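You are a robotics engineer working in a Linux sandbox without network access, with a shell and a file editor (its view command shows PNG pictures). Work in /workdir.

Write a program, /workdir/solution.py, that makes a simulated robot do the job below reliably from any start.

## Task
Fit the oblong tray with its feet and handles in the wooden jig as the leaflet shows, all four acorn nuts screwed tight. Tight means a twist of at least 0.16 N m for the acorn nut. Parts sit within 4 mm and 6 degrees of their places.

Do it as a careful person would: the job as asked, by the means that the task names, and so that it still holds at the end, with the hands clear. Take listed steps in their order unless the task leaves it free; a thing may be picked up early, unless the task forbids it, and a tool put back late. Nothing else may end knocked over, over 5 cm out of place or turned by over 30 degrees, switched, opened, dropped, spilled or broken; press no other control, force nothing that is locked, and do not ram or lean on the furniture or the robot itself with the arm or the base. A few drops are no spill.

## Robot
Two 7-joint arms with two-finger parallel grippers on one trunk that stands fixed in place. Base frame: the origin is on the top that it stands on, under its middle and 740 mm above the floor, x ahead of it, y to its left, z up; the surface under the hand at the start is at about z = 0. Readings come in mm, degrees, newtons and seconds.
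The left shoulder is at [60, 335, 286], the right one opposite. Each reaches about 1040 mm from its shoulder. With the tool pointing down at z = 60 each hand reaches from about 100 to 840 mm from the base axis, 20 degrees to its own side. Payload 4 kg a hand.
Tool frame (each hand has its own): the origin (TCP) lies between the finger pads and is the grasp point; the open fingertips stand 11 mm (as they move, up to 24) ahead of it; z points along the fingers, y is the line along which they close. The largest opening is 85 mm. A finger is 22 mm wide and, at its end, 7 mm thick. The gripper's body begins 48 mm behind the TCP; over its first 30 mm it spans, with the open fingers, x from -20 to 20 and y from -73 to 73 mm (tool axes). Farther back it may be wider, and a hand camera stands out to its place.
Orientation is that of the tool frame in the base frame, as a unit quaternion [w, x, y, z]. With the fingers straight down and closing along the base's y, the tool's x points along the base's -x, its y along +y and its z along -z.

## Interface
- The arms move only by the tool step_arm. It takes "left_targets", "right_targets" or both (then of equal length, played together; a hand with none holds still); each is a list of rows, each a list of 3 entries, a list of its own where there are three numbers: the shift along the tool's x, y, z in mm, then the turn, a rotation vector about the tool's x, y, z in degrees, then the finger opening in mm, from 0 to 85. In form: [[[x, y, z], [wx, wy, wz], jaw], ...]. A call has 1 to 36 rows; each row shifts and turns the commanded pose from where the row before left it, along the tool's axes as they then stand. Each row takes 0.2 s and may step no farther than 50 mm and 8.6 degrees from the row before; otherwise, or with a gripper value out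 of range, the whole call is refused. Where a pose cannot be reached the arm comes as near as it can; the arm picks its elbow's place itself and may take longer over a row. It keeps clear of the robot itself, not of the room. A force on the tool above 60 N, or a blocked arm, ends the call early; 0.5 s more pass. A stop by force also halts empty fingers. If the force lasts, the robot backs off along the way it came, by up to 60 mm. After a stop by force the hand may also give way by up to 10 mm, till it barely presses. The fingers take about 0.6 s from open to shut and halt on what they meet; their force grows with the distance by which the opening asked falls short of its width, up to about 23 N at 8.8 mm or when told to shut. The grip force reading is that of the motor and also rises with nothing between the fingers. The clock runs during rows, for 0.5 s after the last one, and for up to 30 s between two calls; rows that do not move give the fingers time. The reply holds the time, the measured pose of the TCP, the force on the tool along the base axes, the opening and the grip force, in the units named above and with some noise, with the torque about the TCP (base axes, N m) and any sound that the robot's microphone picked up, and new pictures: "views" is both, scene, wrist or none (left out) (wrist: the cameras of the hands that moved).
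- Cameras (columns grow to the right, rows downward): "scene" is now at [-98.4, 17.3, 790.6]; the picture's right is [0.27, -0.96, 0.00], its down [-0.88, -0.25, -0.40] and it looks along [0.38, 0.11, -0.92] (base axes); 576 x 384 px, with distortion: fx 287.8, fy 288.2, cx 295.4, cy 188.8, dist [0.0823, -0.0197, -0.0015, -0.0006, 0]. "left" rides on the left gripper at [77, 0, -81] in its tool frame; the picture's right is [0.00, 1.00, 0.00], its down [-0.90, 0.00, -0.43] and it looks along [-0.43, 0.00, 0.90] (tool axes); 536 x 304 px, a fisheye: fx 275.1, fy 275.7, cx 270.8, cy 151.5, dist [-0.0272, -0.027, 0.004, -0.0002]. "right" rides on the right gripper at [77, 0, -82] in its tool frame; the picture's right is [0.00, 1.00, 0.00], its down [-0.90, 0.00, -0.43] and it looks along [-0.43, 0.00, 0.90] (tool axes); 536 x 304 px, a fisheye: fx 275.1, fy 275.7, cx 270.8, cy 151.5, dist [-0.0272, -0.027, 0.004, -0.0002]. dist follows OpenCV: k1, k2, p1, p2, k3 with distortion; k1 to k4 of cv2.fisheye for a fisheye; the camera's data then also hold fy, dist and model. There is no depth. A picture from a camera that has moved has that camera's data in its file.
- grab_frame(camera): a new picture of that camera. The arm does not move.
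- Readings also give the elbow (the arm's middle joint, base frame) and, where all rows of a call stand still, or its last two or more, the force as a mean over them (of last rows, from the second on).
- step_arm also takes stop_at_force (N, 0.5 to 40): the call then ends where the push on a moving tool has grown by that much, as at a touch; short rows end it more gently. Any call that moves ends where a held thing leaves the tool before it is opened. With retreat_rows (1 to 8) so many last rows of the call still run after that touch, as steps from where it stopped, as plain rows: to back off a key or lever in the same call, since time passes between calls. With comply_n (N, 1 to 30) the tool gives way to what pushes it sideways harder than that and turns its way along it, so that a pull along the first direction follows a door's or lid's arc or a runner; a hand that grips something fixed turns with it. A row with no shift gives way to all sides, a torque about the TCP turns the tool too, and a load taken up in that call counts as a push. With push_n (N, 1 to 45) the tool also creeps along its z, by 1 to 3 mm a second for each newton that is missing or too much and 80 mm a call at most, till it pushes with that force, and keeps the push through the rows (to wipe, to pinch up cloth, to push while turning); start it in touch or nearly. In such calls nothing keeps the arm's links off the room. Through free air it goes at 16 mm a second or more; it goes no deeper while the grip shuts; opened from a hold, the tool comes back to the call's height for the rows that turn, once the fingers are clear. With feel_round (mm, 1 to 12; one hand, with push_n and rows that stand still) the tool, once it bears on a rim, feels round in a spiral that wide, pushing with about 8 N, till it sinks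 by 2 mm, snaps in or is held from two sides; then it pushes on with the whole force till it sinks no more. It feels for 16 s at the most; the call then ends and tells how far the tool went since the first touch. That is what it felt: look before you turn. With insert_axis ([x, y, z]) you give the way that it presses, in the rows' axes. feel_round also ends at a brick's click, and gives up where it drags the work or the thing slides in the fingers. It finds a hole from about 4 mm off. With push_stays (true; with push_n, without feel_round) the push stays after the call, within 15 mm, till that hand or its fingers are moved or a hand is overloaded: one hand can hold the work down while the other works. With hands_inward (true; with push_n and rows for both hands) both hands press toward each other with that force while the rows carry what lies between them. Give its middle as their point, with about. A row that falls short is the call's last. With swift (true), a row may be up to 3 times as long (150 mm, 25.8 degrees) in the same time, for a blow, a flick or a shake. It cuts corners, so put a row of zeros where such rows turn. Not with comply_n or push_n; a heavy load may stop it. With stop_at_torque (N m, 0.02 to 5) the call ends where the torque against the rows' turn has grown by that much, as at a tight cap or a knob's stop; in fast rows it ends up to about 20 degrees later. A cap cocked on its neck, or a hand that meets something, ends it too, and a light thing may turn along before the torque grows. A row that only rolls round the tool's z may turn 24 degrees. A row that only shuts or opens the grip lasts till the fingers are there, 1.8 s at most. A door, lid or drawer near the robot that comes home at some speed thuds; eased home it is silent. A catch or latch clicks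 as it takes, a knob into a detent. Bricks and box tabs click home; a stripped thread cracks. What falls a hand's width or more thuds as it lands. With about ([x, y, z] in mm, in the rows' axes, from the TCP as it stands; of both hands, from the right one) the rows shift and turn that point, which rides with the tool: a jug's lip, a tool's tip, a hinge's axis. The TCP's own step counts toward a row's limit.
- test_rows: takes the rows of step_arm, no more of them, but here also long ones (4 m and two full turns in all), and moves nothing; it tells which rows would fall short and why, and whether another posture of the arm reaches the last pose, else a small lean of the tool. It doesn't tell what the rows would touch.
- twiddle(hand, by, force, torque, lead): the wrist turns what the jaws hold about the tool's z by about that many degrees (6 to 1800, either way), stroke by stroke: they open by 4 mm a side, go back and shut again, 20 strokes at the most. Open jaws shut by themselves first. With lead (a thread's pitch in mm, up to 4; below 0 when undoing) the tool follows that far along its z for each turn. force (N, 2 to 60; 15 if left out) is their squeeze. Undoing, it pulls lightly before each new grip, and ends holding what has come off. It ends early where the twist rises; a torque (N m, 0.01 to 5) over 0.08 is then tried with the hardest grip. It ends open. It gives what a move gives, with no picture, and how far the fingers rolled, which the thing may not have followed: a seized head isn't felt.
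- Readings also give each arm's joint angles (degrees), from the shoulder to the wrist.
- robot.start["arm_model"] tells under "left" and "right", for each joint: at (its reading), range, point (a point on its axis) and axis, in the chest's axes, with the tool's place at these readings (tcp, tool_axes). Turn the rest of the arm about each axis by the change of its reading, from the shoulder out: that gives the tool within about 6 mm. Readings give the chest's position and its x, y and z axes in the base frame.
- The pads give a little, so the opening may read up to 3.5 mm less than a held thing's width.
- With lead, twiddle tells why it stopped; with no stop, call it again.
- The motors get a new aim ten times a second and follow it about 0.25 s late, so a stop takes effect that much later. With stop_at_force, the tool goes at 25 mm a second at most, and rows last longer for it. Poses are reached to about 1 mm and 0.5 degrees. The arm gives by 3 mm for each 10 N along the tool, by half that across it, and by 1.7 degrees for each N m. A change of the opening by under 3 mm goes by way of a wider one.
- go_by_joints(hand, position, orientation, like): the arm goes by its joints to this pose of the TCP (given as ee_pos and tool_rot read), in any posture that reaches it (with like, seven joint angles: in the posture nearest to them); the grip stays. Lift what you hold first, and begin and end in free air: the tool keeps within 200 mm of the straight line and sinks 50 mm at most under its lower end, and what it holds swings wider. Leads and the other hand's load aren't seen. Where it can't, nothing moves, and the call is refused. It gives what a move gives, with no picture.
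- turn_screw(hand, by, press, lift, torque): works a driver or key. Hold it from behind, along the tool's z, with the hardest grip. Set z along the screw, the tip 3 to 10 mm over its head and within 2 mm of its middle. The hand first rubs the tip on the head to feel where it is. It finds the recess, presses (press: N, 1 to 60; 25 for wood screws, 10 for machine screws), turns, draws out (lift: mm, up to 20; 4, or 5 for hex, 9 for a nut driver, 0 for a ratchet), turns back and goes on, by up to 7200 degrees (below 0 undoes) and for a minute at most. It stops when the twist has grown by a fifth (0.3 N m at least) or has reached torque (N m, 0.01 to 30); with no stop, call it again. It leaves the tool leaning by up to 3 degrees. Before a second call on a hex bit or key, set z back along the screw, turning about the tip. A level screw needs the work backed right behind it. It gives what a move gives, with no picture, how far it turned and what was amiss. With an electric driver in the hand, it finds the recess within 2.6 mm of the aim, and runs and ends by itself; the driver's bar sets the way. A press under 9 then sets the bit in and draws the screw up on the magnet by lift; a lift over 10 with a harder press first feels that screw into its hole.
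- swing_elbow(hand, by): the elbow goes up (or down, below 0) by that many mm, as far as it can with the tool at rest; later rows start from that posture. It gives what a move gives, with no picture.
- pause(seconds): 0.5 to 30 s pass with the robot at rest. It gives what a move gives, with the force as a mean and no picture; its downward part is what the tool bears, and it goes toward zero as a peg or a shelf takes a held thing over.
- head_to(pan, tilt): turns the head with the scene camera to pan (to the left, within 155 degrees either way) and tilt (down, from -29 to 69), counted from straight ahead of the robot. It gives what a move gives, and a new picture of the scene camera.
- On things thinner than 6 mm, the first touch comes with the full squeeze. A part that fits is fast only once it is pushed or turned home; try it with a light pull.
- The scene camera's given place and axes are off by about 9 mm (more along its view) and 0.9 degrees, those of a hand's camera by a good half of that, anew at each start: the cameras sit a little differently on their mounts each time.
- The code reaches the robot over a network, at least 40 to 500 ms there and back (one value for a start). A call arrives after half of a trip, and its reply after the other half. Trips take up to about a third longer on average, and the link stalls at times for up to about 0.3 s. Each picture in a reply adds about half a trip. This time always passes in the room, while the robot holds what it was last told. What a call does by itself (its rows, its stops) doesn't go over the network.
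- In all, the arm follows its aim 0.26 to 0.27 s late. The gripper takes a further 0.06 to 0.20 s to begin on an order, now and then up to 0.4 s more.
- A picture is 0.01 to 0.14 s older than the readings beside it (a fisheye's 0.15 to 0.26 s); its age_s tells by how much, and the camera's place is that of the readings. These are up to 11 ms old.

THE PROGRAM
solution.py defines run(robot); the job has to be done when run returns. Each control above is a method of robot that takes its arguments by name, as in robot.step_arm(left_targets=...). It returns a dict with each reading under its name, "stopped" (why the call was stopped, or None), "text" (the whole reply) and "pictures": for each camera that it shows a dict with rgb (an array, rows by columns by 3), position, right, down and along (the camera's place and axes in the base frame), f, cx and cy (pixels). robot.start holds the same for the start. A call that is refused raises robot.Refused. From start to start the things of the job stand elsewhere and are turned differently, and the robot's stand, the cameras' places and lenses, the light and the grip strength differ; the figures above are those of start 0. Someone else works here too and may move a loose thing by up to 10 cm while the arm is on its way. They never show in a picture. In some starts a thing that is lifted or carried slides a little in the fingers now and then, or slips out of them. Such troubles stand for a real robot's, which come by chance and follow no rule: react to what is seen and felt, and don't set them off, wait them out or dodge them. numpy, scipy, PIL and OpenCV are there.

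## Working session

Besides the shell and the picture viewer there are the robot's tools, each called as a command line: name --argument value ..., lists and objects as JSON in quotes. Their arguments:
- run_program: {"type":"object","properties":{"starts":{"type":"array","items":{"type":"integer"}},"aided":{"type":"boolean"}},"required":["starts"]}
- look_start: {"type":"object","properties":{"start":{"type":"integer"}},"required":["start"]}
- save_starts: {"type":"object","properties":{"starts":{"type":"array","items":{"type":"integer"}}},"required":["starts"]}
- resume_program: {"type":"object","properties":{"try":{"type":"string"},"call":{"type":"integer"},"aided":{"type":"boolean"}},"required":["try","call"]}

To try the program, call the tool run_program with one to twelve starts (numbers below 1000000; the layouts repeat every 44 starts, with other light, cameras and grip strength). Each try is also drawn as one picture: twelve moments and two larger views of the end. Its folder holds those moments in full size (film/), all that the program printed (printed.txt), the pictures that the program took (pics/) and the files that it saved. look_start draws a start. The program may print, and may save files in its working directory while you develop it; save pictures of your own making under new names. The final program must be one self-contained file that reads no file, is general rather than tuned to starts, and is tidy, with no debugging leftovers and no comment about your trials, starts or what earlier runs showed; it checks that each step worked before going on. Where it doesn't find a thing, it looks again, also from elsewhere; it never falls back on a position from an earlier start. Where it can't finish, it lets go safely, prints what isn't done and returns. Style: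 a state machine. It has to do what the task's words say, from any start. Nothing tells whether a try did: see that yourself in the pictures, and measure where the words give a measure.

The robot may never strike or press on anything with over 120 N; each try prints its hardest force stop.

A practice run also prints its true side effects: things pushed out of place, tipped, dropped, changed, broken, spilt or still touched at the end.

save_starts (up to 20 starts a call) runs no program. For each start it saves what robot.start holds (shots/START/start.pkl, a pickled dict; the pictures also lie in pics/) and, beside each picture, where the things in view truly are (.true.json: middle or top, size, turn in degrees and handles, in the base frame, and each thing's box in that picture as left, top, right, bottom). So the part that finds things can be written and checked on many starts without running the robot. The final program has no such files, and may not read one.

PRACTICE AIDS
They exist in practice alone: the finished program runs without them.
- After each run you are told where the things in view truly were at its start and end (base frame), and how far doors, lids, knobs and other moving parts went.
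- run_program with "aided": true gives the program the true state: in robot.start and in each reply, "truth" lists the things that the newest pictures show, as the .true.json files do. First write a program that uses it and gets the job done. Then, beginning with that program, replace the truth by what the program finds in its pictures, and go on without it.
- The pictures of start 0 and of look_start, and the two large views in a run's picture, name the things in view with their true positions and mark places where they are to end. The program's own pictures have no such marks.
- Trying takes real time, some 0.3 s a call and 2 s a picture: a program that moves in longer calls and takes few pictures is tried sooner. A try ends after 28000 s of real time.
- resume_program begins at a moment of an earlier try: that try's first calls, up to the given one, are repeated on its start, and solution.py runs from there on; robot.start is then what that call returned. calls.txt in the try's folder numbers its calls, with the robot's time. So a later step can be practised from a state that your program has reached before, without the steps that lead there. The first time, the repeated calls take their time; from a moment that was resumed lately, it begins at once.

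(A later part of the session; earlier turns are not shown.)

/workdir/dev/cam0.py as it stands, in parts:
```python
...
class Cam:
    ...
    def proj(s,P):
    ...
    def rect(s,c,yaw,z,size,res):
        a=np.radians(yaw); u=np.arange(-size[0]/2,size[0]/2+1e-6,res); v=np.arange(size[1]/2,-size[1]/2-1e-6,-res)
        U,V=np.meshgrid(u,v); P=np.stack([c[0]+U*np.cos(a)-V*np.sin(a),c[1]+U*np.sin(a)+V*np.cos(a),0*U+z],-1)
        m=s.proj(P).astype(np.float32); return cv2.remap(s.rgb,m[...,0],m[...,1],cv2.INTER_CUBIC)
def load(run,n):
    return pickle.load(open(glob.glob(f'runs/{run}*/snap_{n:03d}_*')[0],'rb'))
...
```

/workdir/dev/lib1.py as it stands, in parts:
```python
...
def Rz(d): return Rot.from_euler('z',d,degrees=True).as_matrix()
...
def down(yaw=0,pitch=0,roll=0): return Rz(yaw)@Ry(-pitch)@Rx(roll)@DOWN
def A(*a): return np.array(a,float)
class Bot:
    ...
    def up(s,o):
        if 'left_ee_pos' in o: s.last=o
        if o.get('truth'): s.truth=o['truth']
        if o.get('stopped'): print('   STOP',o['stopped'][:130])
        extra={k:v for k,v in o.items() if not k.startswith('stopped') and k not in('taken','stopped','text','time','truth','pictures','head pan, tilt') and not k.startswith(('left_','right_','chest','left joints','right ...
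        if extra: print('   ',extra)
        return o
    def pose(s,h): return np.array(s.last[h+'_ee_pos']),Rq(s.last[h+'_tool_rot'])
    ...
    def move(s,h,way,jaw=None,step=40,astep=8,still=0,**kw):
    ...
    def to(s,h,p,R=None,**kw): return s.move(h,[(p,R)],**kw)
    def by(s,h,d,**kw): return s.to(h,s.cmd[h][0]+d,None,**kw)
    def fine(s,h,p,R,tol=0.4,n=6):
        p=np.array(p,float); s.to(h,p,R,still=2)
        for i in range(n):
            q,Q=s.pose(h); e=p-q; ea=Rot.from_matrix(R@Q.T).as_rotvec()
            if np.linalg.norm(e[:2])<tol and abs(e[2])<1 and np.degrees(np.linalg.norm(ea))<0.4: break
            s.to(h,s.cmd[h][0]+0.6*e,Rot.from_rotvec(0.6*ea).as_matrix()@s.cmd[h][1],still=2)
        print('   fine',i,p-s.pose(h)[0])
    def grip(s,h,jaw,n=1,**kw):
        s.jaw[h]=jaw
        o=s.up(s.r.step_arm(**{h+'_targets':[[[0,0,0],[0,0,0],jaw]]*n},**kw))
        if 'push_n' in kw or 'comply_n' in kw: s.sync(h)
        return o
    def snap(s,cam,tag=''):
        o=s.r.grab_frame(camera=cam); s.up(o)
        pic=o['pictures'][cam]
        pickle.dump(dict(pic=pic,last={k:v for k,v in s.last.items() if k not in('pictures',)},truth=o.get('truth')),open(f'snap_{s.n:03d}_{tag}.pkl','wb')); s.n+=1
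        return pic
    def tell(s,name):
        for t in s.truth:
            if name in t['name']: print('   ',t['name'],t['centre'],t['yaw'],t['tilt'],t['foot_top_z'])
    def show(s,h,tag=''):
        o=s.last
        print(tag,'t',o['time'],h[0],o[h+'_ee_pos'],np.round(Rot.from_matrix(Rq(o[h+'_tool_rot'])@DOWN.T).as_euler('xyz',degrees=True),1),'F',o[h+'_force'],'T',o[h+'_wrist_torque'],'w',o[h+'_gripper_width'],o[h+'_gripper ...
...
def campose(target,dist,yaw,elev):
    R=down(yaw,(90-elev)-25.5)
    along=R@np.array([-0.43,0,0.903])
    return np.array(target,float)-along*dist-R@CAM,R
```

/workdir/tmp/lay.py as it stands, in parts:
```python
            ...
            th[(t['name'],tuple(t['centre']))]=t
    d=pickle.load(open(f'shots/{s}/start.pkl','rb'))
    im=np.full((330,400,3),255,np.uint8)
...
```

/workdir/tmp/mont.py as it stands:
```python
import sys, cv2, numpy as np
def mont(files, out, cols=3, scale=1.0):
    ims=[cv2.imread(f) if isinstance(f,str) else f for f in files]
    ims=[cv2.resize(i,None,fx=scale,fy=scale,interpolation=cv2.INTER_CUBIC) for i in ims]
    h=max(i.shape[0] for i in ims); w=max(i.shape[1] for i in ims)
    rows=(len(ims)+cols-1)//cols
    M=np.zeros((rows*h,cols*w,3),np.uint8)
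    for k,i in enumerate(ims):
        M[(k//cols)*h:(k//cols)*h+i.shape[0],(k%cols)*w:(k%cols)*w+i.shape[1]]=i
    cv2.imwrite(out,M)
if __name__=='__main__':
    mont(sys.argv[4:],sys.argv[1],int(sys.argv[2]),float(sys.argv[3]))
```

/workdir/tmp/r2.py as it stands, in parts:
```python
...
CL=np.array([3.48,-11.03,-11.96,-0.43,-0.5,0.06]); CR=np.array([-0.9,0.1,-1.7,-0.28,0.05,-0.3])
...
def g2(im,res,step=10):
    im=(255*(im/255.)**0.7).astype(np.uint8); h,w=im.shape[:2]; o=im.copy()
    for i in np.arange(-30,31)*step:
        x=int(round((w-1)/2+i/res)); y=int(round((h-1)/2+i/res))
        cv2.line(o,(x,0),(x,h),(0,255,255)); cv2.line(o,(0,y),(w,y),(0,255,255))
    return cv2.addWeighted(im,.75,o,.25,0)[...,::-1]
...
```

run_program --starts '[0]' --aided true

```text
start 0: the program ran to its end; ended at 171 s after 52 calls; force stops 0; side effects: ft foot1 is still touched; picture: runs/009_start0/film.png
truly, at the start (base frame, mm): tray foot middle [242.0, 104.0, 24.0], turned -92.0 degrees; tray foot middle [261.0, 17.0, 24.0], turned 95.0 degrees; tray foot middle [348.0, -113.0, 24.0], turned -56.0 degrees; tray foot middle [526.0, -305.0, 24.0], turned 172.0 degrees; oblong tray middle [326.0, 377.0, 12.0], turned 25.0 degrees; tray handle middle [105.0, -205.0, 25.0], turned -114.0 degrees; tray handle middle [208.0, -333.0, 25.0], turned 89.0 degrees; acorn nut middle [520.0, -188.0, 15.0], turned -7.0 degrees; acorn nut middle [257.0, -146.0, 15.0], turned 94.0 degrees; acorn nut middle [532.0, -20.0, 15.0], turned -94.0 degrees; acorn nut middle [516.0, -109.0, 15.0], turned -133.0 degrees; leaflet middle [717.0, 136.0, 133.0], turned -88.0 degrees
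truly, at the end (base frame, mm): tray foot middle [242.0, 104.0, 24.0], turned -92.0 degrees; tray foot middle [327.0, 152.0, 35.0], turned 90.0 degrees; tray foot middle [348.0, -113.0, 24.0], turned -56.0 degrees; tray foot middle [526.0, -305.0, 24.0], turned 172.0 degrees; oblong tray middle [326.0, 377.0, 12.0], turned 25.0 degrees; tray handle middle [105.0, -205.0, 25.0], turned -114.0 degrees; tray handle middle [208.0, -333.0, 25.0], turned 89.0 degrees; acorn nut middle [520.0, -188.0, 15.0], turned -7.0 degrees; acorn nut middle [257.0, -146.0, 15.0], turned 94.0 degrees; acorn nut middle [532.0, -20.0, 15.0], turned -94.0 degrees; acorn nut middle [516.0, -109.0, 15.0], turned -133.0 degrees; leaflet middle [717.0, 136.0, 133.0], turned -88.0 degrees
mmanded pose now lies on the row's li
    {'the right tool went since the first touch': [-0.1, -0.2, -0.5]}
>> 6 touch [-0.2  0.   5.9] m0 -> [ 0.1 -0.1 -0.1] F [4.9, -3.7, 7.0] t 96.6 [327.0, 152.0, 35.0] 90.0 2
   STOP stopped in row 5 (right hand): the force on the tool changed by as much as was asked; the commanded pose now lies on the row's lin
>> 7 touch [-4.3  0.6  7.2] m1 -> [ 0.2 -0.2  0.4] F [0.0, 0.5, 0.1] t 105.8 [327.0, 152.0, 35.0] 90.0 3
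   STOP stopped in row 17 (right hand): the force on the tool changed by as much as was asked; the commanded pose now lies on the row's li
>> 8 touch [0.1 0.4 0.4] [327.0, 152.0, 35.0] 90.0 3
   STOP stopped in row 19 (right hand): the force on the tool changed by as much as was asked; the commanded pose now lies on the row's li
>> 9 touch [-0.2  0.1  0.4] [327.0, 152.0, 35.0] 90.0 4
   STOP stopped in row 18 (right hand): the force on the tool changed by as much as was asked; the commanded pose now lies on the row's li
>> 10 touch [ 0.4 -0.2  0.3] [327.0, 152.0, 35.0] 90.0 3
   STOP stopped in row 19 (right hand): the force on the tool changed by as much as was asked; the commanded pose now lies on the row's li
>> 11 touch [-0.2  0.3  0.3] [327.0, 152.0, 35.0] 90.0 4
   STOP stopped in row 18 (right hand): the force on the tool changed by as much as was asked; the commanded pose now lies on the row's li
>> 12 touch [-0.1 -0.1  0.5] [327.0, 152.0, 35.0] 90.0 3
   STOP stopped in row 12 (right hand): the force on the tool changed by as much as was asked; the commanded pose now lies on the row's li
>> 13 touch [0.  0.2 4.3] m1 -> [ 0.2 -0.5  0.2] F [-2.4, 0.9, 2.2] t 144.2 [327.0, 152.0, 35.0] 90.0 3
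   STOP stopped in row 16 (right hand): the force on the tool changed by as much as was asked; the commanded pose now lies on the row's li
>> 14 touch [0.3 0.4 0.2] [327.0, 152.0, 35.0] 90.0 3
   STOP stopped in row 18 (right hand): the force on the tool changed by as much as was asked; the commanded pose now lies on the row's li
>> 15 touch [-0.3 -0.5  0.8] [327.0, 152.0, 36.0] 90.0 3
   STOP stopped in row 12 (right hand): the force on the tool changed by as much as was asked; the commanded pose now lies on the row's li
>> 16 touch [0.2 0.1 5.2] m1 -> [0.3 0.1 0.2] F [-1.0, 0.8, 2.4] t 165.7 [327.0, 152.0, 35.0] 89.0 3
   STOP stopped in row 17 (right hand): the force on the tool changed by as much as was asked; the commanded pose now lies on the row's li
>> 17 touch [-0.2 -0.4  0.3] [327.0, 152.0, 35.0] 90.0 3
```

```bash
cd /workdir; D=$(ls -d runs/* | tail -1); grep '>>' $D/printed.txt | cut -c1-200
```

```text
>> 0 touch [1.3 0.  2.7] m0 -> [ 1.  -0.1  0. ] F [2.9, -2.3, 6.4] t 35.3 [328.0, 152.0, 35.0] 90.0 0
>> 1 touch [-0.2  0.   3.6] m1 -> [0.  0.2 0.7] F [5.9, -1.0, 3.6] t 45.2 [326.0, 152.0, 35.0] 90.0 4
>> 2 touch [-3.  -1.1  7.7] m2 -> [0.4 0.5 0.3] F [2.2, -0.3, 3.8] t 54.3 [327.0, 152.0, 35.0] 90.0 3
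>> 3 touch [-0.1  0.1  6.7] m0 -> [ 0.1 -0.7  0.7] F [-0.3, 1.4, -0.2] t 64.2 [327.0, 151.0, 35.0] 90.0 4
>> 4 touch [ 0.1 -0.1  2. ] [326.0, 152.0, 37.0] 90.0 3
>> 5 touch [ 0.6 -0.3  0.4] [327.0, 152.0, 35.0] 89.0 3
>> 6 touch [-0.2  0.   5.9] m0 -> [ 0.1 -0.1 -0.1] F [4.9, -3.7, 7.0] t 96.6 [327.0, 152.0, 35.0] 90.0 2
>> 7 touch [-4.3  0.6  7.2] m1 -> [ 0.2 -0.2  0.4] F [0.0, 0.5, 0.1] t 105.8 [327.0, 152.0, 35.0] 90.0 3
>> 8 touch [0.1 0.4 0.4] [327.0, 152.0, 35.0] 90.0 3
>> 9 touch [-0.2  0.1  0.4] [327.0, 152.0, 35.0] 90.0 4
>> 10 touch [ 0.4 -0.2  0.3] [327.0, 152.0, 35.0] 90.0 3
>> 11 touch [-0.2  0.3  0.3] [327.0, 152.0, 35.0] 90.0 4
>> 12 touch [-0.1 -0.1  0.5] [327.0, 152.0, 35.0] 90.0 3
>> 13 touch [0.  0.2 4.3] m1 -> [ 0.2 -0.5  0.2] F [-2.4, 0.9, 2.2] t 144.2 [327.0, 152.0, 35.0] 90.0 3
>> 14 touch [0.3 0.4 0.2] [327.0, 152.0, 35.0] 90.0 3
>> 15 touch [-0.3 -0.5  0.8] [327.0, 152.0, 36.0] 90.0 3
>> 16 touch [0.2 0.1 5.2] m1 -> [0.3 0.1 0.2] F [-1.0, 0.8, 2.4] t 165.7 [327.0, 152.0, 35.0] 89.0 3
>> 17 touch [-0.2 -0.4  0.3] [327.0, 152.0, 35.0] 90.0 3
```

```bash
cd /workdir; cat >> dev/lib1.py <<'E'
def spiral(r,n,turns):
    t=np.linspace(0,1,n+1); a=t*turns*2*np.pi; rr=r*np.minimum(1,t*1.5)
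    return np.stack([rr*np.cos(a),rr*np.sin(a),0*a],1)
def wiggle(b,h,xy,r=1.2,push=3,n=24,turns=3):
    c=A(xy[0],xy[1],b.cmd[h][0][2])
    return b.move(h,[(c+d,None) for d in spiral(r,n,turns)]+[(c,None)],push_n=push,still=2)
E
cat > dev/e8.py <<'E'
def run(robot):
    b=Bot(robot); h='right'
    b.to('left',[400,330,280],down(0))
    feet=[(242.4,104,-2),(261.4,17,5),(348,-113,-56),(526,-305.3,-8)]
    pockets=[(431.2,152),(327.2,152),(431,-52),(327,-52)]
    for (x,y,a),(px,py) in zip(feet,pockets):
        ja=-0.1 if a>-45 else -90.1
        b.to(h,[x,y,130],down(a),jaw=45)
        b.fine(h,[x,y,33],down(a))
        b.grip(h,0); z0=b.pose(h)[0][2]
        b.to(h,[x,y,110]); b.to(h,[px,py,110],down(ja))
        b.fine(h,[px,py,z0+22],down(ja))
        b.by(h,[0,0,-14],step=0.7,stop_at_force=3); b.show(h,'down')
        if b.pose(h)[0][2]>z0+12.5: wiggle(b,h,(px,py)); b.show(h,'wig')
        b.grip(h,40); b.by(h,[0,0,80])
    b.to(h,[400,-330,250],down(0)); b.snap('scene'); b.tell('foot')
    h='left'
    T=A(326,377,0); u=Rz(25)@A(1,0,0); v=Rz(25)@A(0,1,0)
    R=down(25,0,33); z=R[:,2]; print(z@v)
    tip=T-89.5*v+A(0,0,9.5); p=tip-24*z
    b.to(h,p-40*z+A(0,0,80),R,jaw=16); b.to(h,p-40*z,R); b.fine(h,p,R); b.show(h,'at'); b.snap(h,'at'); b.tell('oblong')
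    b.grip(h,0); b.show(h,'grip'); b.tell('oblong')
    for i in range(4):
        b.by(h,[0,0,15],step=5,still=3); b.show(h,'lift'); b.tell('oblong')
    b.up(robot.pause(seconds=5)); b.show(h,'wait'); b.tell('oblong'); b.snap(h,'held'); b.snap('scene')
E
cat dev/lib1.py dev/e8.py > solution.py
```

```text
(no output)
```

run_program --starts '[0]' --aided true

```text
start 0: the program ran to its end; ended at 136 s after 81 calls; force stops 0; side effects: ft tray is still touched; picture: runs/010_start0/film.png
truly, at the start (base frame, mm): tray foot middle [242.0, 104.0, 24.0], turned -92.0 degrees; tray foot middle [261.0, 17.0, 24.0], turned 95.0 degrees; tray foot middle [348.0, -113.0, 24.0], turned -56.0 degrees; tray foot middle [526.0, -305.0, 24.0], turned 172.0 degrees; oblong tray middle [326.0, 377.0, 12.0], turned 25.0 degrees; tray handle middle [105.0, -205.0, 25.0], turned -114.0 degrees; tray handle middle [208.0, -333.0, 25.0], turned 89.0 degrees; acorn nut middle [520.0, -188.0, 15.0], turned -7.0 degrees; acorn nut middle [257.0, -146.0, 15.0], turned 94.0 degrees; acorn nut middle [532.0, -20.0, 15.0], turned -94.0 degrees; acorn nut middle [516.0, -109.0, 15.0], turned -133.0 degrees; leaflet middle [717.0, 136.0, 133.0], turned -88.0 degrees
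truly, at the end (base frame, mm): tray foot middle [432.0, 152.0, 35.0], turned -90.0 degrees; tray foot middle [328.0, 152.0, 35.0], turned 90.0 degrees; tray foot middle [432.0, -52.0, 35.0], turned -90.0 degrees; tray foot middle [328.0, -52.0, 35.0], turned -180.0 degrees; oblong tray middle [325.0, 376.0, 63.0], turned 25.0 degrees; tray handle middle [105.0, -205.0, 25.0], turned -114.0 degrees; tray handle middle [208.0, -333.0, 25.0], turned 89.0 degrees; acorn nut middle [520.0, -188.0, 15.0], turned -7.0 degrees; acorn nut middle [257.0, -146.0, 15.0], turned 94.0 degrees; acorn nut middle [532.0, -20.0, 15.0], turned -94.0 degrees; acorn nut middle [516.0, -109.0, 15.0], turned -133.0 degrees; leaflet middle [717.0, 136.0, 133.0], turned -88.0 degrees
.2  0.5]
   fine 5 [ 0.  -0.9 -0.4]
   STOP stopped in row 11 (right hand): the force on the tool changed by as much as was asked; the commanded pose now lies on the row's li
down t 55.6 r [328.0, 152.4, 49.8] [ 0.2 -0.2  0.2] F [1.2, -0.3, 0.8] T [0.02, 0.02, 0.03] w 22.8 23.0
wig t 62.0 r [328.2, 152.1, 46.6] [0.1 0.  0. ] F [2.6, 0.0, -0.1] T [-0.03, -0.02, -0.05] w 22.8 23.0
   fine 0 [ 0.   0.2 -0.1]
   fine 1 [0.1 0.3 0.1]
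   STOP stopped in row 8 (right hand): the force on the tool changed by as much as was asked; the commanded pose now lies on the row's lin
down t 77.7 r [431.6, -51.9, 50.1] [  0.1  -0.1 -90.2] F [1.1, 0.9, -1.4] T [0.01, -0.02, -0.03] w 23.0 22.6
wig t 84.0 r [431.3, -51.9, 44.5] [  0.2  -0.2 -90.1] F [2.1, -1.3, 0.8] T [0.01, -0.07, 0.03] w 23.0 22.8
   fine 1 [ 0.1 -0.2  0.6]
   fine 2 [0.2 0.  0. ]
   STOP stopped in row 14 (right hand): the force on the tool changed by as much as was asked; the commanded pose now lies on the row's li
down t 104.4 r [327.2, -51.3, 44.5] [-0.1 -0.3  0. ] F [-0.3, 0.1, -0.9] T [-0.02, 0.0, 0.01] w 22.7 22.7
    tray foot [432.0, 152.0, 35.0] -90.0 0 [11.0, 58.0]
    tray foot [328.0, 152.0, 35.0] 90.0 0 [11.0, 58.0]
    tray foot [432.0, -52.0, 35.0] -90.0 0 [11.0, 58.0]
    tray foot [328.0, -52.0, 35.0] -180.0 0 [11.0, 58.0]
0.5446390350150272
   fine 5 [-0.15  0.34  0.63]
at t 120.2 l [369.5, 283.7, 29.0] [33.  -0.  24.9] F [-0.7, -1.5, 0.1] T [-0.02, -0.02, -0.01] w 16.1 0.0
    oblong tray [326.0, 377.0, 12.0] 25.0 0 [0.0, 24.0]
grip t 121.8 l [369.6, 283.4, 28.8] [32.5  0.  25. ] F [-0.1, 0.4, 0.3] T [-0.32, -0.03, -0.08] w 3.4 19.6
    oblong tray [325.0, 377.0, 12.0] 25.0 0 [0.0, 24.0]
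lift t 123.7 l [369.2, 283.1, 45.1] [33.   0.2 25.1] F [-0.3, 0.8, -3.9] T [-0.31, -0.19, 0.01] w 4.7 21.3
    oblong tray [325.0, 376.0, 21.0] 25.0 5 [1.0, 41.0]
lift t 125.6 l [369.0, 283.4, 60.0] [33.   0.2 25.1] F [0.3, -1.2, -3.6] T [-0.35, -0.17, 0.01] w 5.3 21.1
    oblong tray [325.0, 376.0, 34.0] 25.0 5 [13.0, 55.0]
lift t 127.5 l [368.4, 281.9, 74.1] [33.   0.2 25.1] F [-0.6, 0.6, -4.1] T [-0.32, -0.16, -0.01] w 5.3 21.3
    oblong tray [324.0, 375.0, 48.0] 25.0 5 [27.0, 69.0]
lift t 129.4 l [369.2, 282.7, 88.9] [33.   0.2 25.1] F [-0.3, 0.0, -3.1] T [-0.34, -0.18, 0.0] w 5.3 21.4
    oblong tray [325.0, 376.0, 63.0] 25.0 5 [41.0, 84.0]
wait t 135.1 l [369.2, 282.7, 89.0] [33.   0.2 25.1] F [0.3, 0.5, -3.3] T [-0.35, -0.18, 0.01] w 5.3 21.7
    oblong tray [325.0, 376.0, 63.0] 25.0 6 [41.0, 84.0]
```

```bash
cd /workdir; D=$(ls -d runs/* | tail -1); grep -v STOP $D/printed.txt | cut -c1-200 | head -22; grep -n grab $D/calls.txt;  python3 tmp/mont.py tmp/m.png 3 1.1 $D/pics/*[1-9]?_left.png $(ls $D/pics/*scene.png | tail -1)
```

```text
   fine 5 [-0.3 -0.3  0.2]
   fine 3 [ 0.2 -0.2  0.1]
down t 28.7 r [432.1, 152.0, 43.8] [-0.1  0.   0. ] F [0.3, 0.1, 0.3] T [-0.03, 0.01, 0.02] w 22.6 22.8
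   fine 4 [ 0.  -0.2  0.5]
   fine 5 [ 0.  -0.9 -0.4]
down t 55.6 r [328.0, 152.4, 49.8] [ 0.2 -0.2  0.2] F [1.2, -0.3, 0.8] T [0.02, 0.02, 0.03] w 22.8 23.0
wig t 62.0 r [328.2, 152.1, 46.6] [0.1 0.  0. ] F [2.6, 0.0, -0.1] T [-0.03, -0.02, -0.05] w 22.8 23.0
   fine 0 [ 0.   0.2 -0.1]
   fine 1 [0.1 0.3 0.1]
down t 77.7 r [431.6, -51.9, 50.1] [  0.1  -0.1 -90.2] F [1.1, 0.9, -1.4] T [0.01, -0.02, -0.03] w 23.0 22.6
wig t 84.0 r [431.3, -51.9, 44.5] [  0.2  -0.2 -90.1] F [2.1, -1.3, 0.8] T [0.01, -0.07, 0.03] w 23.0 22.8
   fine 1 [ 0.1 -0.2  0.6]
   fine 2 [0.2 0.  0. ]
down t 104.4 r [327.2, -51.3, 44.5] [-0.1 -0.3  0. ] F [-0.3, 0.1, -0.9] T [-0.02, 0.0, 0.01] w 22.7 22.7
    tray foot [432.0, 152.0, 35.0] -90.0 0 [11.0, 58.0]
    tray foot [328.0, 152.0, 35.0] 90.0 0 [11.0, 58.0]
    tray foot [432.0, -52.0, 35.0] -90.0 0 [11.0, 58.0]
    tray foot [328.0, -52.0, 35.0] -180.0 0 [11.0, 58.0]
0.5446390350150272
   fine 5 [-0.15  0.34  0.63]
at t 120.2 l [369.5, 283.7, 29.0] [33.  -0.  24.9] F [-0.7, -1.5, 0.1] T [-0.02, -0.02, -0.01] w 16.1 0.0
    oblong tray [326.0, 377.0, 12.0] 25.0 0 [0.0, 24.0]
64:64 109.3 s grab_frame
73:73 120.4 s grab_frame
80:80 135.2 s grab_frame
81:81 135.5 s grab_frame
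```

View /workdir/tmp/m.png

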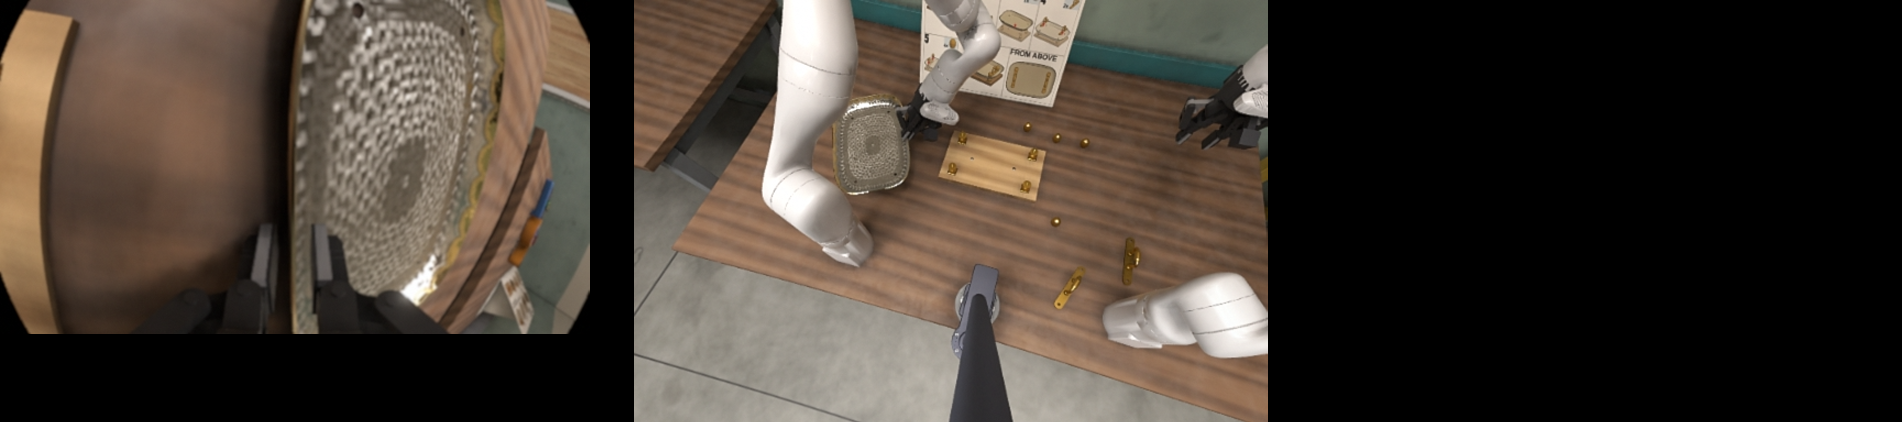

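```bash
cd /workdir; cat > dev/e9.py <<'E'
def run(robot):
    b=Bot(robot); h='left'
    T=A(326,377,0); u=Rz(25)@A(1,0,0); v=Rz(25)@A(0,1,0)
    def tt():
        t=[t for t in b.truth if 'oblong' in t['name']][0]; print('      tray',t['centre'],t['yaw'],t['tilt'],t['foot_top_z'])
    for roll,tz,ty in((33,6.5,-87.5),(25,5.5,-87.5),(15,5,-88),(40,7,-87.5),(28,5.5,-87.5)):
        t=[t for t in b.truth if 'oblong' in t['name']][0]; T=A(*t['centre'][:2],0)
        R=down(25,0,roll); z=R[:,2]
        tip=T+ty*v+A(0,0,tz); p=tip-24*z
        b.to(h,p-40*z+A(0,0,30),R,jaw=13); b.to(h,p-40*z,R); b.fine(h,p-6*z,R,n=2); b.to(h,p,R,step=2,stop_at_force=5); b.show(h,f'at {roll} {b.pose(h)[0]-p}'); tt()
        b.grip(h,0); b.show(h,'grip')
        b.by(h,[0,0,60],step=10,still=3); b.show(h,'lift'); tt()
        b.to(h,b.cmd[h][0],down(25,0,38),still=3); b.show(h,'level'); tt()
        for i in range(2): b.up(robot.pause(seconds=20)); b.show(h,'wait'); tt()
        if roll==28: break
        b.to(h,p+A(0,0,2),R,step=10); b.grip(h,15); b.to(h,p-40*z,R)
    R=down(-90,0,38); b.by(h,[0,0,30])
    b.to(h,[379-103,50,64+30],R,step=20,astep=5); b.show(h,'over'); tt()
    h='right'
    for yaw,el,d in((-180,64.5,230),(-90,64.5,260),(-135,64.5,230)):
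        p,R=campose([379,50,75],d,yaw,el); b.to(h,p+A(0,0,30),down(max(yaw,-135))); b.to(h,p,R,still=6); b.show(h); b.snap(h,'tray'); tt()
    b.snap('left','own')
E
cat dev/lib1.py dev/e9.py > solution.py
```

```text
(no output)
```

resume_program --try "runs/010_start0" --call 64 --aided true

```text
start 0: the program ran to its end; ended at 415 s after 74 calls; force stops 0; side effects: ft tray is still touched; picture: runs/011_start0/film.png
truly, at the start (base frame, mm): tray foot middle [242.0, 104.0, 24.0], turned -92.0 degrees; tray foot middle [261.0, 17.0, 24.0], turned 95.0 degrees; tray foot middle [348.0, -113.0, 24.0], turned -56.0 degrees; tray foot middle [526.0, -305.0, 24.0], turned 172.0 degrees; oblong tray middle [326.0, 377.0, 12.0], turned 25.0 degrees; tray handle middle [105.0, -205.0, 25.0], turned -114.0 degrees; tray handle middle [208.0, -333.0, 25.0], turned 89.0 degrees; acorn nut middle [520.0, -188.0, 15.0], turned -7.0 degrees; acorn nut middle [257.0, -146.0, 15.0], turned 94.0 degrees; acorn nut middle [532.0, -20.0, 15.0], turned -94.0 degrees; acorn nut middle [516.0, -109.0, 15.0], turned -133.0 degrees; leaflet middle [717.0, 136.0, 133.0], turned -88.0 degrees
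truly, at the end (base frame, mm): tray foot middle [432.0, 152.0, 35.0], turned -90.0 degrees; tray foot middle [328.0, 152.0, 35.0], turned 90.0 degrees; tray foot middle [328.0, -52.0, 35.0], turned -180.0 degrees; oblong tray middle [380.0, 48.0, 87.0], turned -90.0 degrees; tray handle middle [105.0, -205.0, 25.0], turned -114.0 degrees; tray handle middle [208.0, -333.0, 25.0], turned 89.0 degrees; acorn nut middle [520.0, -188.0, 15.0], turned -7.0 degrees; acorn nut middle [257.0, -146.0, 15.0], turned 94.0 degrees; acorn nut middle [532.0, -20.0, 15.0], turned -94.0 degrees; acorn nut middle [516.0, -109.0, 15.0], turned -133.0 degrees; leaflet middle [717.0, 136.0, 133.0], turned -88.0 degrees
3  -0.22  0.51] t 287.8 l [367.8, 288.5, 25.9] [40.4 -0.  25.1] F [-0.4, -0.8, 1.8] T [-0.02, -0.06, 0.04] w 13.0 0.0
      tray [323.0, 382.0, 12.0] 25.0 0 [0.0, 24.0]
grip t 289.0 l [367.8, 288.5, 25.6] [39.3  0.1 25.1] F [0.1, -1.8, 0.2] T [-0.35, -0.11, 0.05] w 5.2 21.9
lift t 291.5 l [366.6, 287.9, 85.6] [40.2 -0.  25. ] F [0.3, 0.1, -3.7] T [-0.33, -0.15, 0.02] w 5.2 22.1
      tray [322.0, 382.0, 76.0] 25.0 3 [59.0, 93.0]
level t 293.0 l [367.1, 288.0, 85.6] [38.2  0.2 24.9] F [-0.2, 0.2, -3.7] T [-0.34, -0.16, 0.01] w 5.2 21.7
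      tray [323.0, 382.0, 73.0] 25.0 1 [59.0, 86.0]
wait t 313.7 l [367.1, 288.0, 85.6] [38.2  0.2 24.9] F [0.8, -1.0, -3.8] T [-0.35, -0.14, 0.0] w 5.2 21.5
      tray [323.0, 382.0, 73.0] 25.0 1 [59.0, 87.0]
wait t 334.4 l [367.1, 288.0, 85.6] [38.2  0.2 24.9] F [-0.1, -0.2, -3.8] T [-0.36, -0.14, -0.01] w 5.2 21.7
      tray [323.0, 382.0, 73.0] 25.0 1 [59.0, 87.0]
   fine 1 [ 0.13  0.23 -0.71]
at 28 [ 0.56 -1.69  0.81] t 344.4 l [365.3, 291.8, 27.5] [28.   0.1 25. ] F [-0.4, 0.8, 0.0] T [0.0, 0.01, -0.05] w 13.1 0.1
      tray [323.0, 383.0, 12.0] 25.0 0 [0.0, 24.0]
grip t 345.6 l [365.4, 291.7, 27.3] [27.9  0.1 25. ] F [1.1, 1.2, 1.1] T [-0.11, 0.04, 0.03] w 2.5 18.1
lift t 348.3 l [365.5, 292.7, 87.4] [28.   0.2 24.9] F [-0.4, -0.3, -3.4] T [-0.29, -0.19, -0.01] w 3.2 19.3
      tray [323.0, 384.0, 68.0] 25.0 3 [51.0, 85.0]
level t 350.0 l [366.2, 292.2, 88.0] [37.8 -0.3 25.2] F [0.0, -0.3, -4.2] T [-0.36, -0.12, 0.0] w 3.5 20.3
      tray [323.0, 386.0, 84.0] 25.0 6 [61.0, 107.0]
wait t 370.7 l [366.3, 292.2, 88.0] [37.8 -0.3 25.2] F [-0.5, -0.1, -3.2] T [-0.36, -0.17, 0.0] w 3.5 19.5
      tray [323.0, 386.0, 84.0] 25.0 6 [61.0, 107.0]
wait t 391.4 l [366.3, 292.2, 88.0] [37.8 -0.3 25.2] F [-0.4, -1.5, -3.4] T [-0.33, -0.16, -0.03] w 3.5 19.9
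      tray [323.0, 386.0, 83.0] 25.0 6 [61.0, 106.0]
over t 397.9 l [277.4, 48.6, 93.3] [ 37.8   0.2 -89.9] F [0.9, -0.3, -3.8] T [-0.01, 0.4, 0.02] w 3.7 19.5
      tray [381.0, 48.0, 87.0] -90.0 5 [67.0, 108.0]
 t 405.1 r [399.0, 50.7, 200.8] [   0.2   -0.1 -179.7] F [-0.3, -0.1, -0.9] T [0.01, 0.0, 0.0] w 39.7 0.0
      tray [381.0, 48.0, 87.0] -90.0 5 [67.0, 107.0]
 t 410.5 r [378.3, 85.4, 228.5] [  0.1  -0.1 -89.8] F [0.0, -0.1, 0.3] T [0.0, -0.03, -0.01] w 39.6 0.1
      tray [380.0, 48.0, 87.0] -90.0 5 [67.0, 107.0]
 t 414.7 r [392.7, 65.3, 202.3] [   0.    -0.3 -134.5] F [0.0, 0.1, 0.1] T [0.02, 0.01, -0.03] w 39.3 0.1
      tray [381.0, 48.0, 87.0] -90.0 5 [67.0, 107.0]
```

```bash
cd /workdir; D=$(ls -d runs/* | tail -1); echo $D; grep -v 'fine' $D/printed.txt | cut -c1-160 | head -45; grep -n grab $D/calls.txt;  python3 tmp/mont.py tmp/m.png 2 1.5 $(ls $D/pics/*.png | tail -4)
```

```text
runs/011_start0
at 33 [ 1.1  -0.05  0.17] t 115.0 l [369.6, 285.8, 26.8] [33.2 -0.1 24.9] F [1.3, 0.8, 1.2] T [0.0, -0.03, 0.01] w 12.8 0.1
      tray [326.0, 377.0, 12.0] 25.0 0 [0.0, 24.0]
grip t 116.3 l [369.6, 285.6, 26.4] [32.5 -0.  24.9] F [-0.5, -1.1, -0.7] T [-0.36, -0.12, 0.02] w 3.6 19.6
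lift t 118.8 l [367.8, 285.3, 87.1] [32.8 -0.2 24.9] F [-0.1, 0.3, -4.1] T [-0.36, -0.19, -0.04] w 3.6 19.3
      tray [324.0, 377.0, 74.0] 25.0 1 [60.0, 88.0]
level t 120.3 l [368.7, 285.6, 87.0] [38.1 -0.2 24.9] F [1.0, -0.2, -4.0] T [-0.35, -0.17, 0.0] w 3.6 20.0
      tray [324.0, 378.0, 83.0] 25.0 6 [61.0, 106.0]
wait t 140.9 l [368.7, 285.6, 86.9] [38.1 -0.2 24.9] F [0.4, 0.0, -3.5] T [-0.32, -0.18, 0.01] w 3.6 19.9
      tray [324.0, 378.0, 83.0] 25.0 6 [61.0, 105.0]
wait t 161.6 l [368.7, 285.6, 87.0] [38.1 -0.2 24.9] F [0.4, 1.3, -3.2] T [-0.35, -0.14, -0.01] w 3.6 19.5
      tray [324.0, 378.0, 83.0] 25.0 6 [61.0, 106.0]
at 25 [ 0.43 -0.21  0.15] t 170.7 l [365.7, 288.3, 27.4] [25.  0. 25.] F [-0.3, -0.3, 0.1] T [0.01, 0.02, 0.01] w 13.5 0.1
      tray [324.0, 377.0, 12.0] 25.0 0 [0.0, 24.0]
grip t 172.2 l [365.7, 288.4, 27.4] [25.6  0.  25. ] F [0.5, 0.2, 0.3] T [0.29, 0.14, -0.02] w 2.4 18.5
lift t 174.9 l [366.0, 287.8, 86.1] [25.   0.1 25. ] F [0.3, -0.1, -4.6] T [-0.33, -0.13, 0.02] w 2.4 18.3
      tray [324.0, 378.0, 66.0] 25.0 3 [48.0, 85.0]
level t 176.6 l [366.4, 288.0, 87.0] [38.  -0.1 25.1] F [-0.7, -0.1, -4.0] T [-0.33, -0.15, 0.0] w 2.9 18.6
      tray [323.0, 380.0, 89.0] 25.0 9 [61.0, 117.0]
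wait t 197.3 l [366.4, 288.1, 87.1] [38.  -0.1 25.1] F [0.4, -0.2, -4.0] T [-0.34, -0.15, 0.03] w 2.9 18.5
      tray [323.0, 380.0, 89.0] 25.0 9 [61.0, 117.0]
wait t 217.9 l [366.4, 288.1, 87.1] [38.  -0.1 25.1] F [-0.7, 0.1, -3.4] T [-0.35, -0.15, 0.01] w 2.9 18.9
      tray [323.0, 380.0, 89.0] 25.0 9 [61.0, 116.0]
at 15 [ 1.18 -0.82 -0.08] t 229.5 l [365.0, 292.8, 28.1] [14.8  0.  25. ] F [0.7, 1.6, 0.5] T [0.01, -0.01, -0.06] w 13.1 0.1
      tray [323.0, 380.0, 12.0] 25.0 0 [0.0, 24.0]
grip t 230.6 l [365.2, 292.7, 28.1] [15.5 -0.  25. ] F [-0.6, -0.1, 0.9] T [0.36, 0.18, -0.06] w 6.0 22.1
lift t 233.1 l [364.7, 293.0, 88.4] [14.7 -0.2 25.1] F [0.2, 0.0, -3.8] T [-0.28, -0.12, 0.04] w 2.3 18.1
      tray [324.0, 378.0, 50.0] 25.0 14 [14.0, 86.0]
level t 235.0 l [364.6, 292.5, 88.1] [38.   0.  25.2] F [0.4, 0.5, -3.8] T [-0.34, -0.2, 0.01] w 3.2 18.9
      tray [320.0, 385.0, 87.0] 25.0 8 [62.0, 113.0]
wait t 255.7 l [364.6, 292.5, 88.1] [37.9  0.1 25.1] F [0.0, -0.1, -3.5] T [-0.37, -0.19, -0.02] w 3.2 19.4
      tray [320.0, 385.0, 87.0] 25.0 7 [62.0, 112.0]
wait t 276.3 l [364.6, 292.5, 88.1] [37.9  0.1 25.1] F [-0.5, 0.1, -4.6] T [-0.38, -0.14, 0.01] w 3.2 19.4
      tray [320.0, 385.0, 87.0] 25.0 7 [62.0, 111.0]
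at 40 [ 1.3  -0.22  0.51] t 287.8 l [367.8, 288.5, 25.9] [40.4 -0.  25.1] F [-0.4, -0.8, 1.8] T [-0.02, -0.06, 0.04] w 13.0 0.0
      tray [323.0, 382.0, 12.0] 25.0 0 [0.0, 24.0]
grip t 289.0 l [367.8, 288.5, 25.6] [39.3  0.1 25.1] F [0.1, -1.8, 0.2] T [-0.35, -0.11, 0.05] w 5.2 21.9
lift t 291.5 l [366.6, 287.9, 85.6] [40.2 -0.  25. ] F [0.3, 0.1, -3.7] T [-0.33, -0.15, 0.02] w 5.2 22.1
      tray [322.0, 382.0, 76.0] 25.0 3 [59.0, 93.0]
level t 293.0 l [367.1, 288.0, 85.6] [38.2  0.2 24.9] F [-0.2, 0.2, -3.7] T [-0.34, -0.16, 0.01] w 5.2 21.7
      tray [323.0, 382.0, 73.0] 25.0 1 [59.0, 86.0]
wait t 313.7 l [367.1, 288.0, 85.6] [38.2  0.2 24.9] F [0.8, -1.0, -3.8] T [-0.35, -0.14, 0.0] w 5.2 21.5
      tray [323.0, 382.0, 73.0] 25.0 1 [59.0, 87.0]
wait t 334.4 l [367.1, 288.0, 85.6] [38.2  0.2 24.9] F [-0.1, -0.2, -3.8] T [-0.36, -0.14, -0.01] w 5.2 21.7
      tray [323.0, 382.0, 73.0] 25.0 1 [59.0, 87.0]
at 28 [ 0.56 -1.69  0.81] t 344.4 l [365.3, 291.8, 27.5] [28.   0.1 25. ] F [-0.4, 0.8, 0.0] T [0.0, 0.01, -0.05] w 13.1 0.1
64:64 109.3 s grab_frame
131:131 405.2 s grab_frame
134:134 410.7 s grab_frame
137:137 414.9 s grab_frame
138:138 415.1 s grab_frame
```

View /workdir/tmp/m.png

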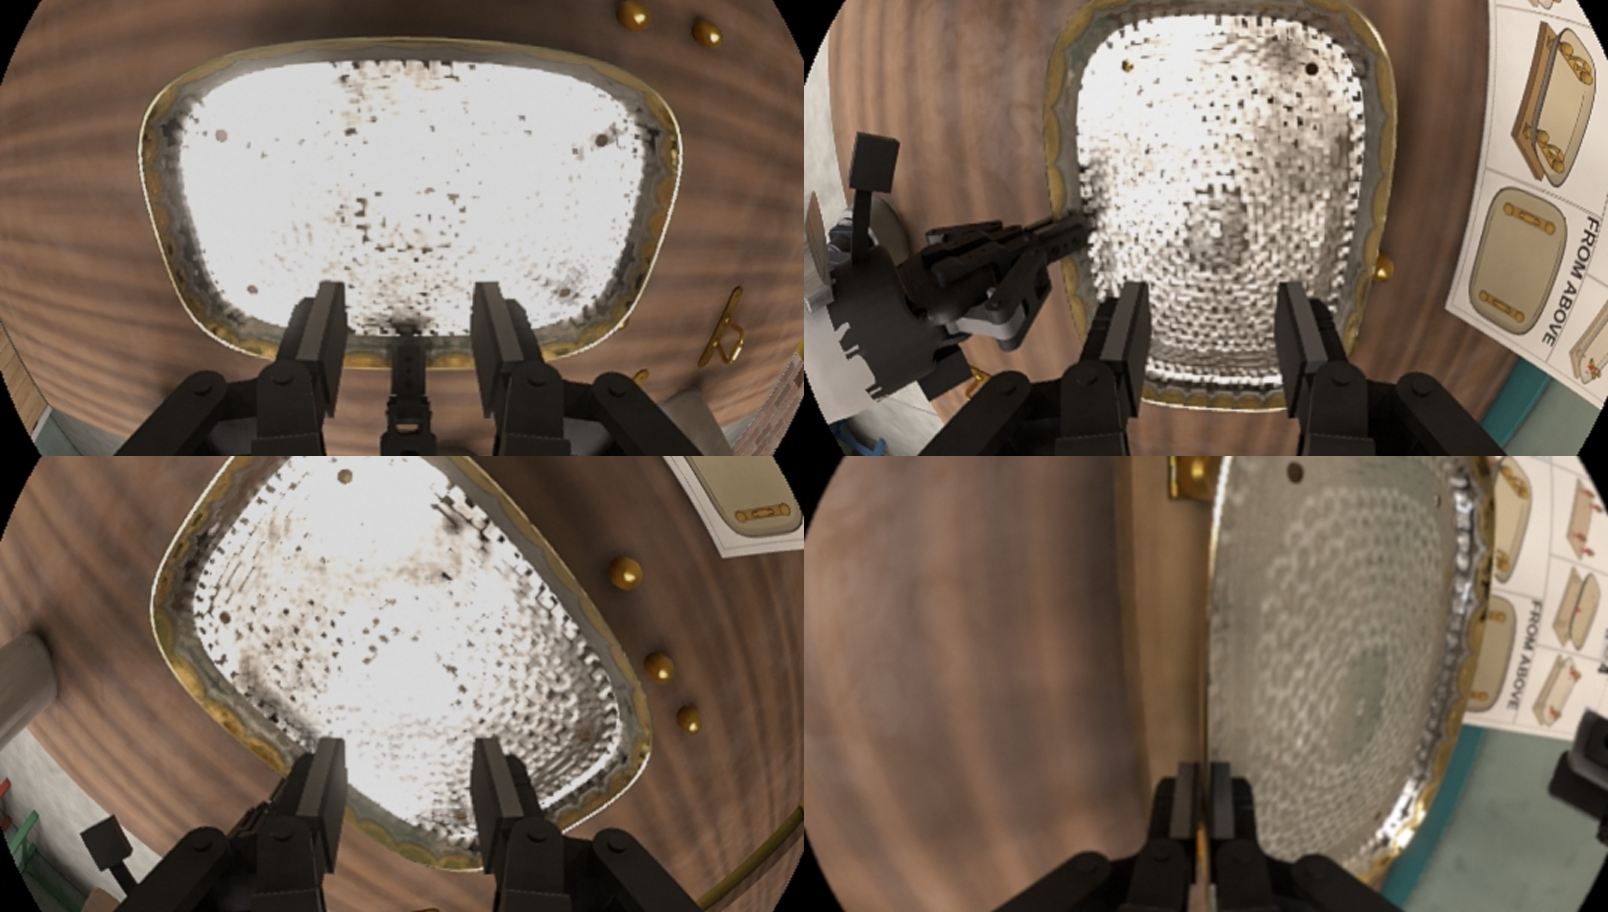

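```bash
cd /workdir; cat > tmp/tr1.py <<'E'
from r2 import *
from scipy.ndimage import map_coordinates
def outline(n=4.5,N=360,a=150,b=100):
    t=np.linspace(0,2*np.pi,4000); c,s=np.cos(t),np.sin(t); r=(np.abs(c/a)**n+np.abs(s/b)**n)**(-1/n); P=np.stack([r*c,r*s],1)
    L=np.r_[0,np.cumsum(np.linalg.norm(np.diff(P,axis=0),axis=1))]; u=np.linspace(0,L[-1],N,endpoint=False)
    P=np.stack([np.interp(u,L,P[:,0]),np.interp(u,L,P[:,1])],1); T=np.roll(P,-1,0)-np.roll(P,1,0); T/=np.linalg.norm(T,axis=1)[:,None]
    return P,np.stack([T[:,1],-T[:,0]],1)
P,N=outline(4.5,1700)
R=Rot.from_euler('z',24.8,degrees=True).as_matrix()[:2,:2]
out=[]
for r,n in(('004',14),('004',17),('004',18),('003',8),('003',7),('003',9),('003',10)):
    cam=Cam(load(r,n)['pic'],CL); s=np.arange(8,-10,-0.15)
    Q=(P[None]+N[None]*s[:,None,None])@R.T+[326,377]; m=cam.proj(np.concatenate([Q,0*Q[...,:1]+23.5],-1)).astype(np.float32)
    im=cv2.remap(cam.rgb,m[...,0],m[...,1],cv2.INTER_CUBIC)[...,::-1].copy(); im[53,::8]=(255,255,0); out.append(im)
cv2.imwrite('tmp/m.png',np.vstack(out))
E
python3 tmp/tr1.py
```

```text
(no output)
```

View /workdir/tmp/m.png

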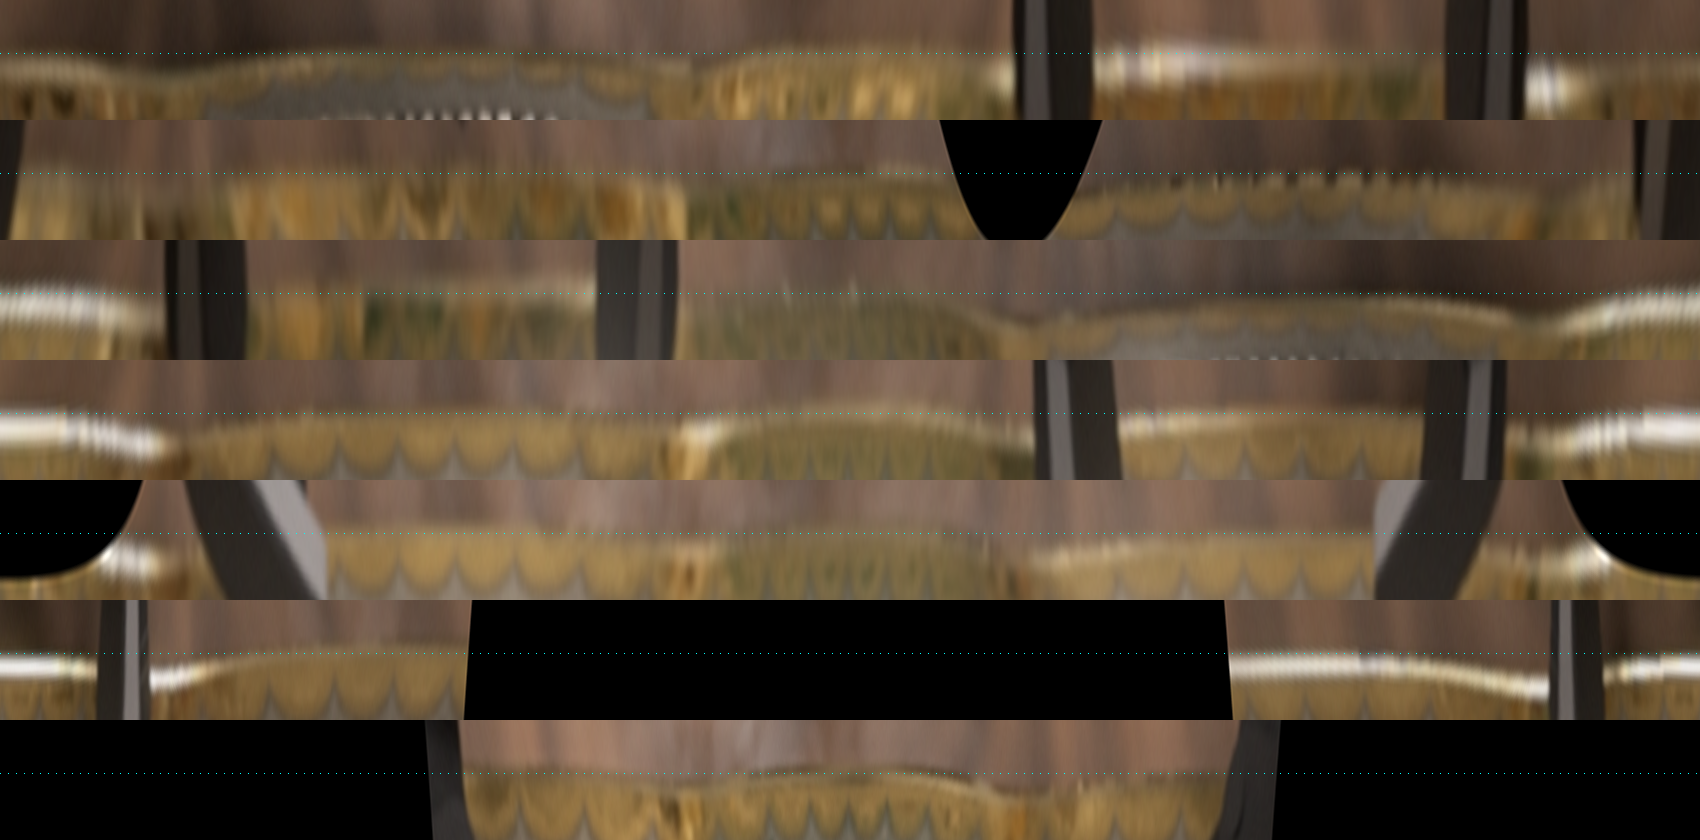

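```bash
cd /workdir; cat > tmp/r4.py <<'E'
from r2 import *
ims=[]
for s in (0,1,2,4,5,7,8,10,11,13,15,20,21,23,25,29,16,22):
    d=pickle.load(open(f'shots/{s}/start.pkl','rb')); cam=Cam(d['pictures']['scene'])
    im=cam.rect((450,0),-90,0,(1700,1500),5); im=g2(im,5,100).copy(); cv2.putText(im,str(s),(3,15),0,.5,(255,255,255)); ims.append(im)
mont(ims,'tmp/m.png',6,0.95)
E
sed -i 's/np.arange(-30,31)\*step/np.arange(-30,31)*step/' tmp/r2.py; python3 tmp/r4.py
```

```text
(no output)
```

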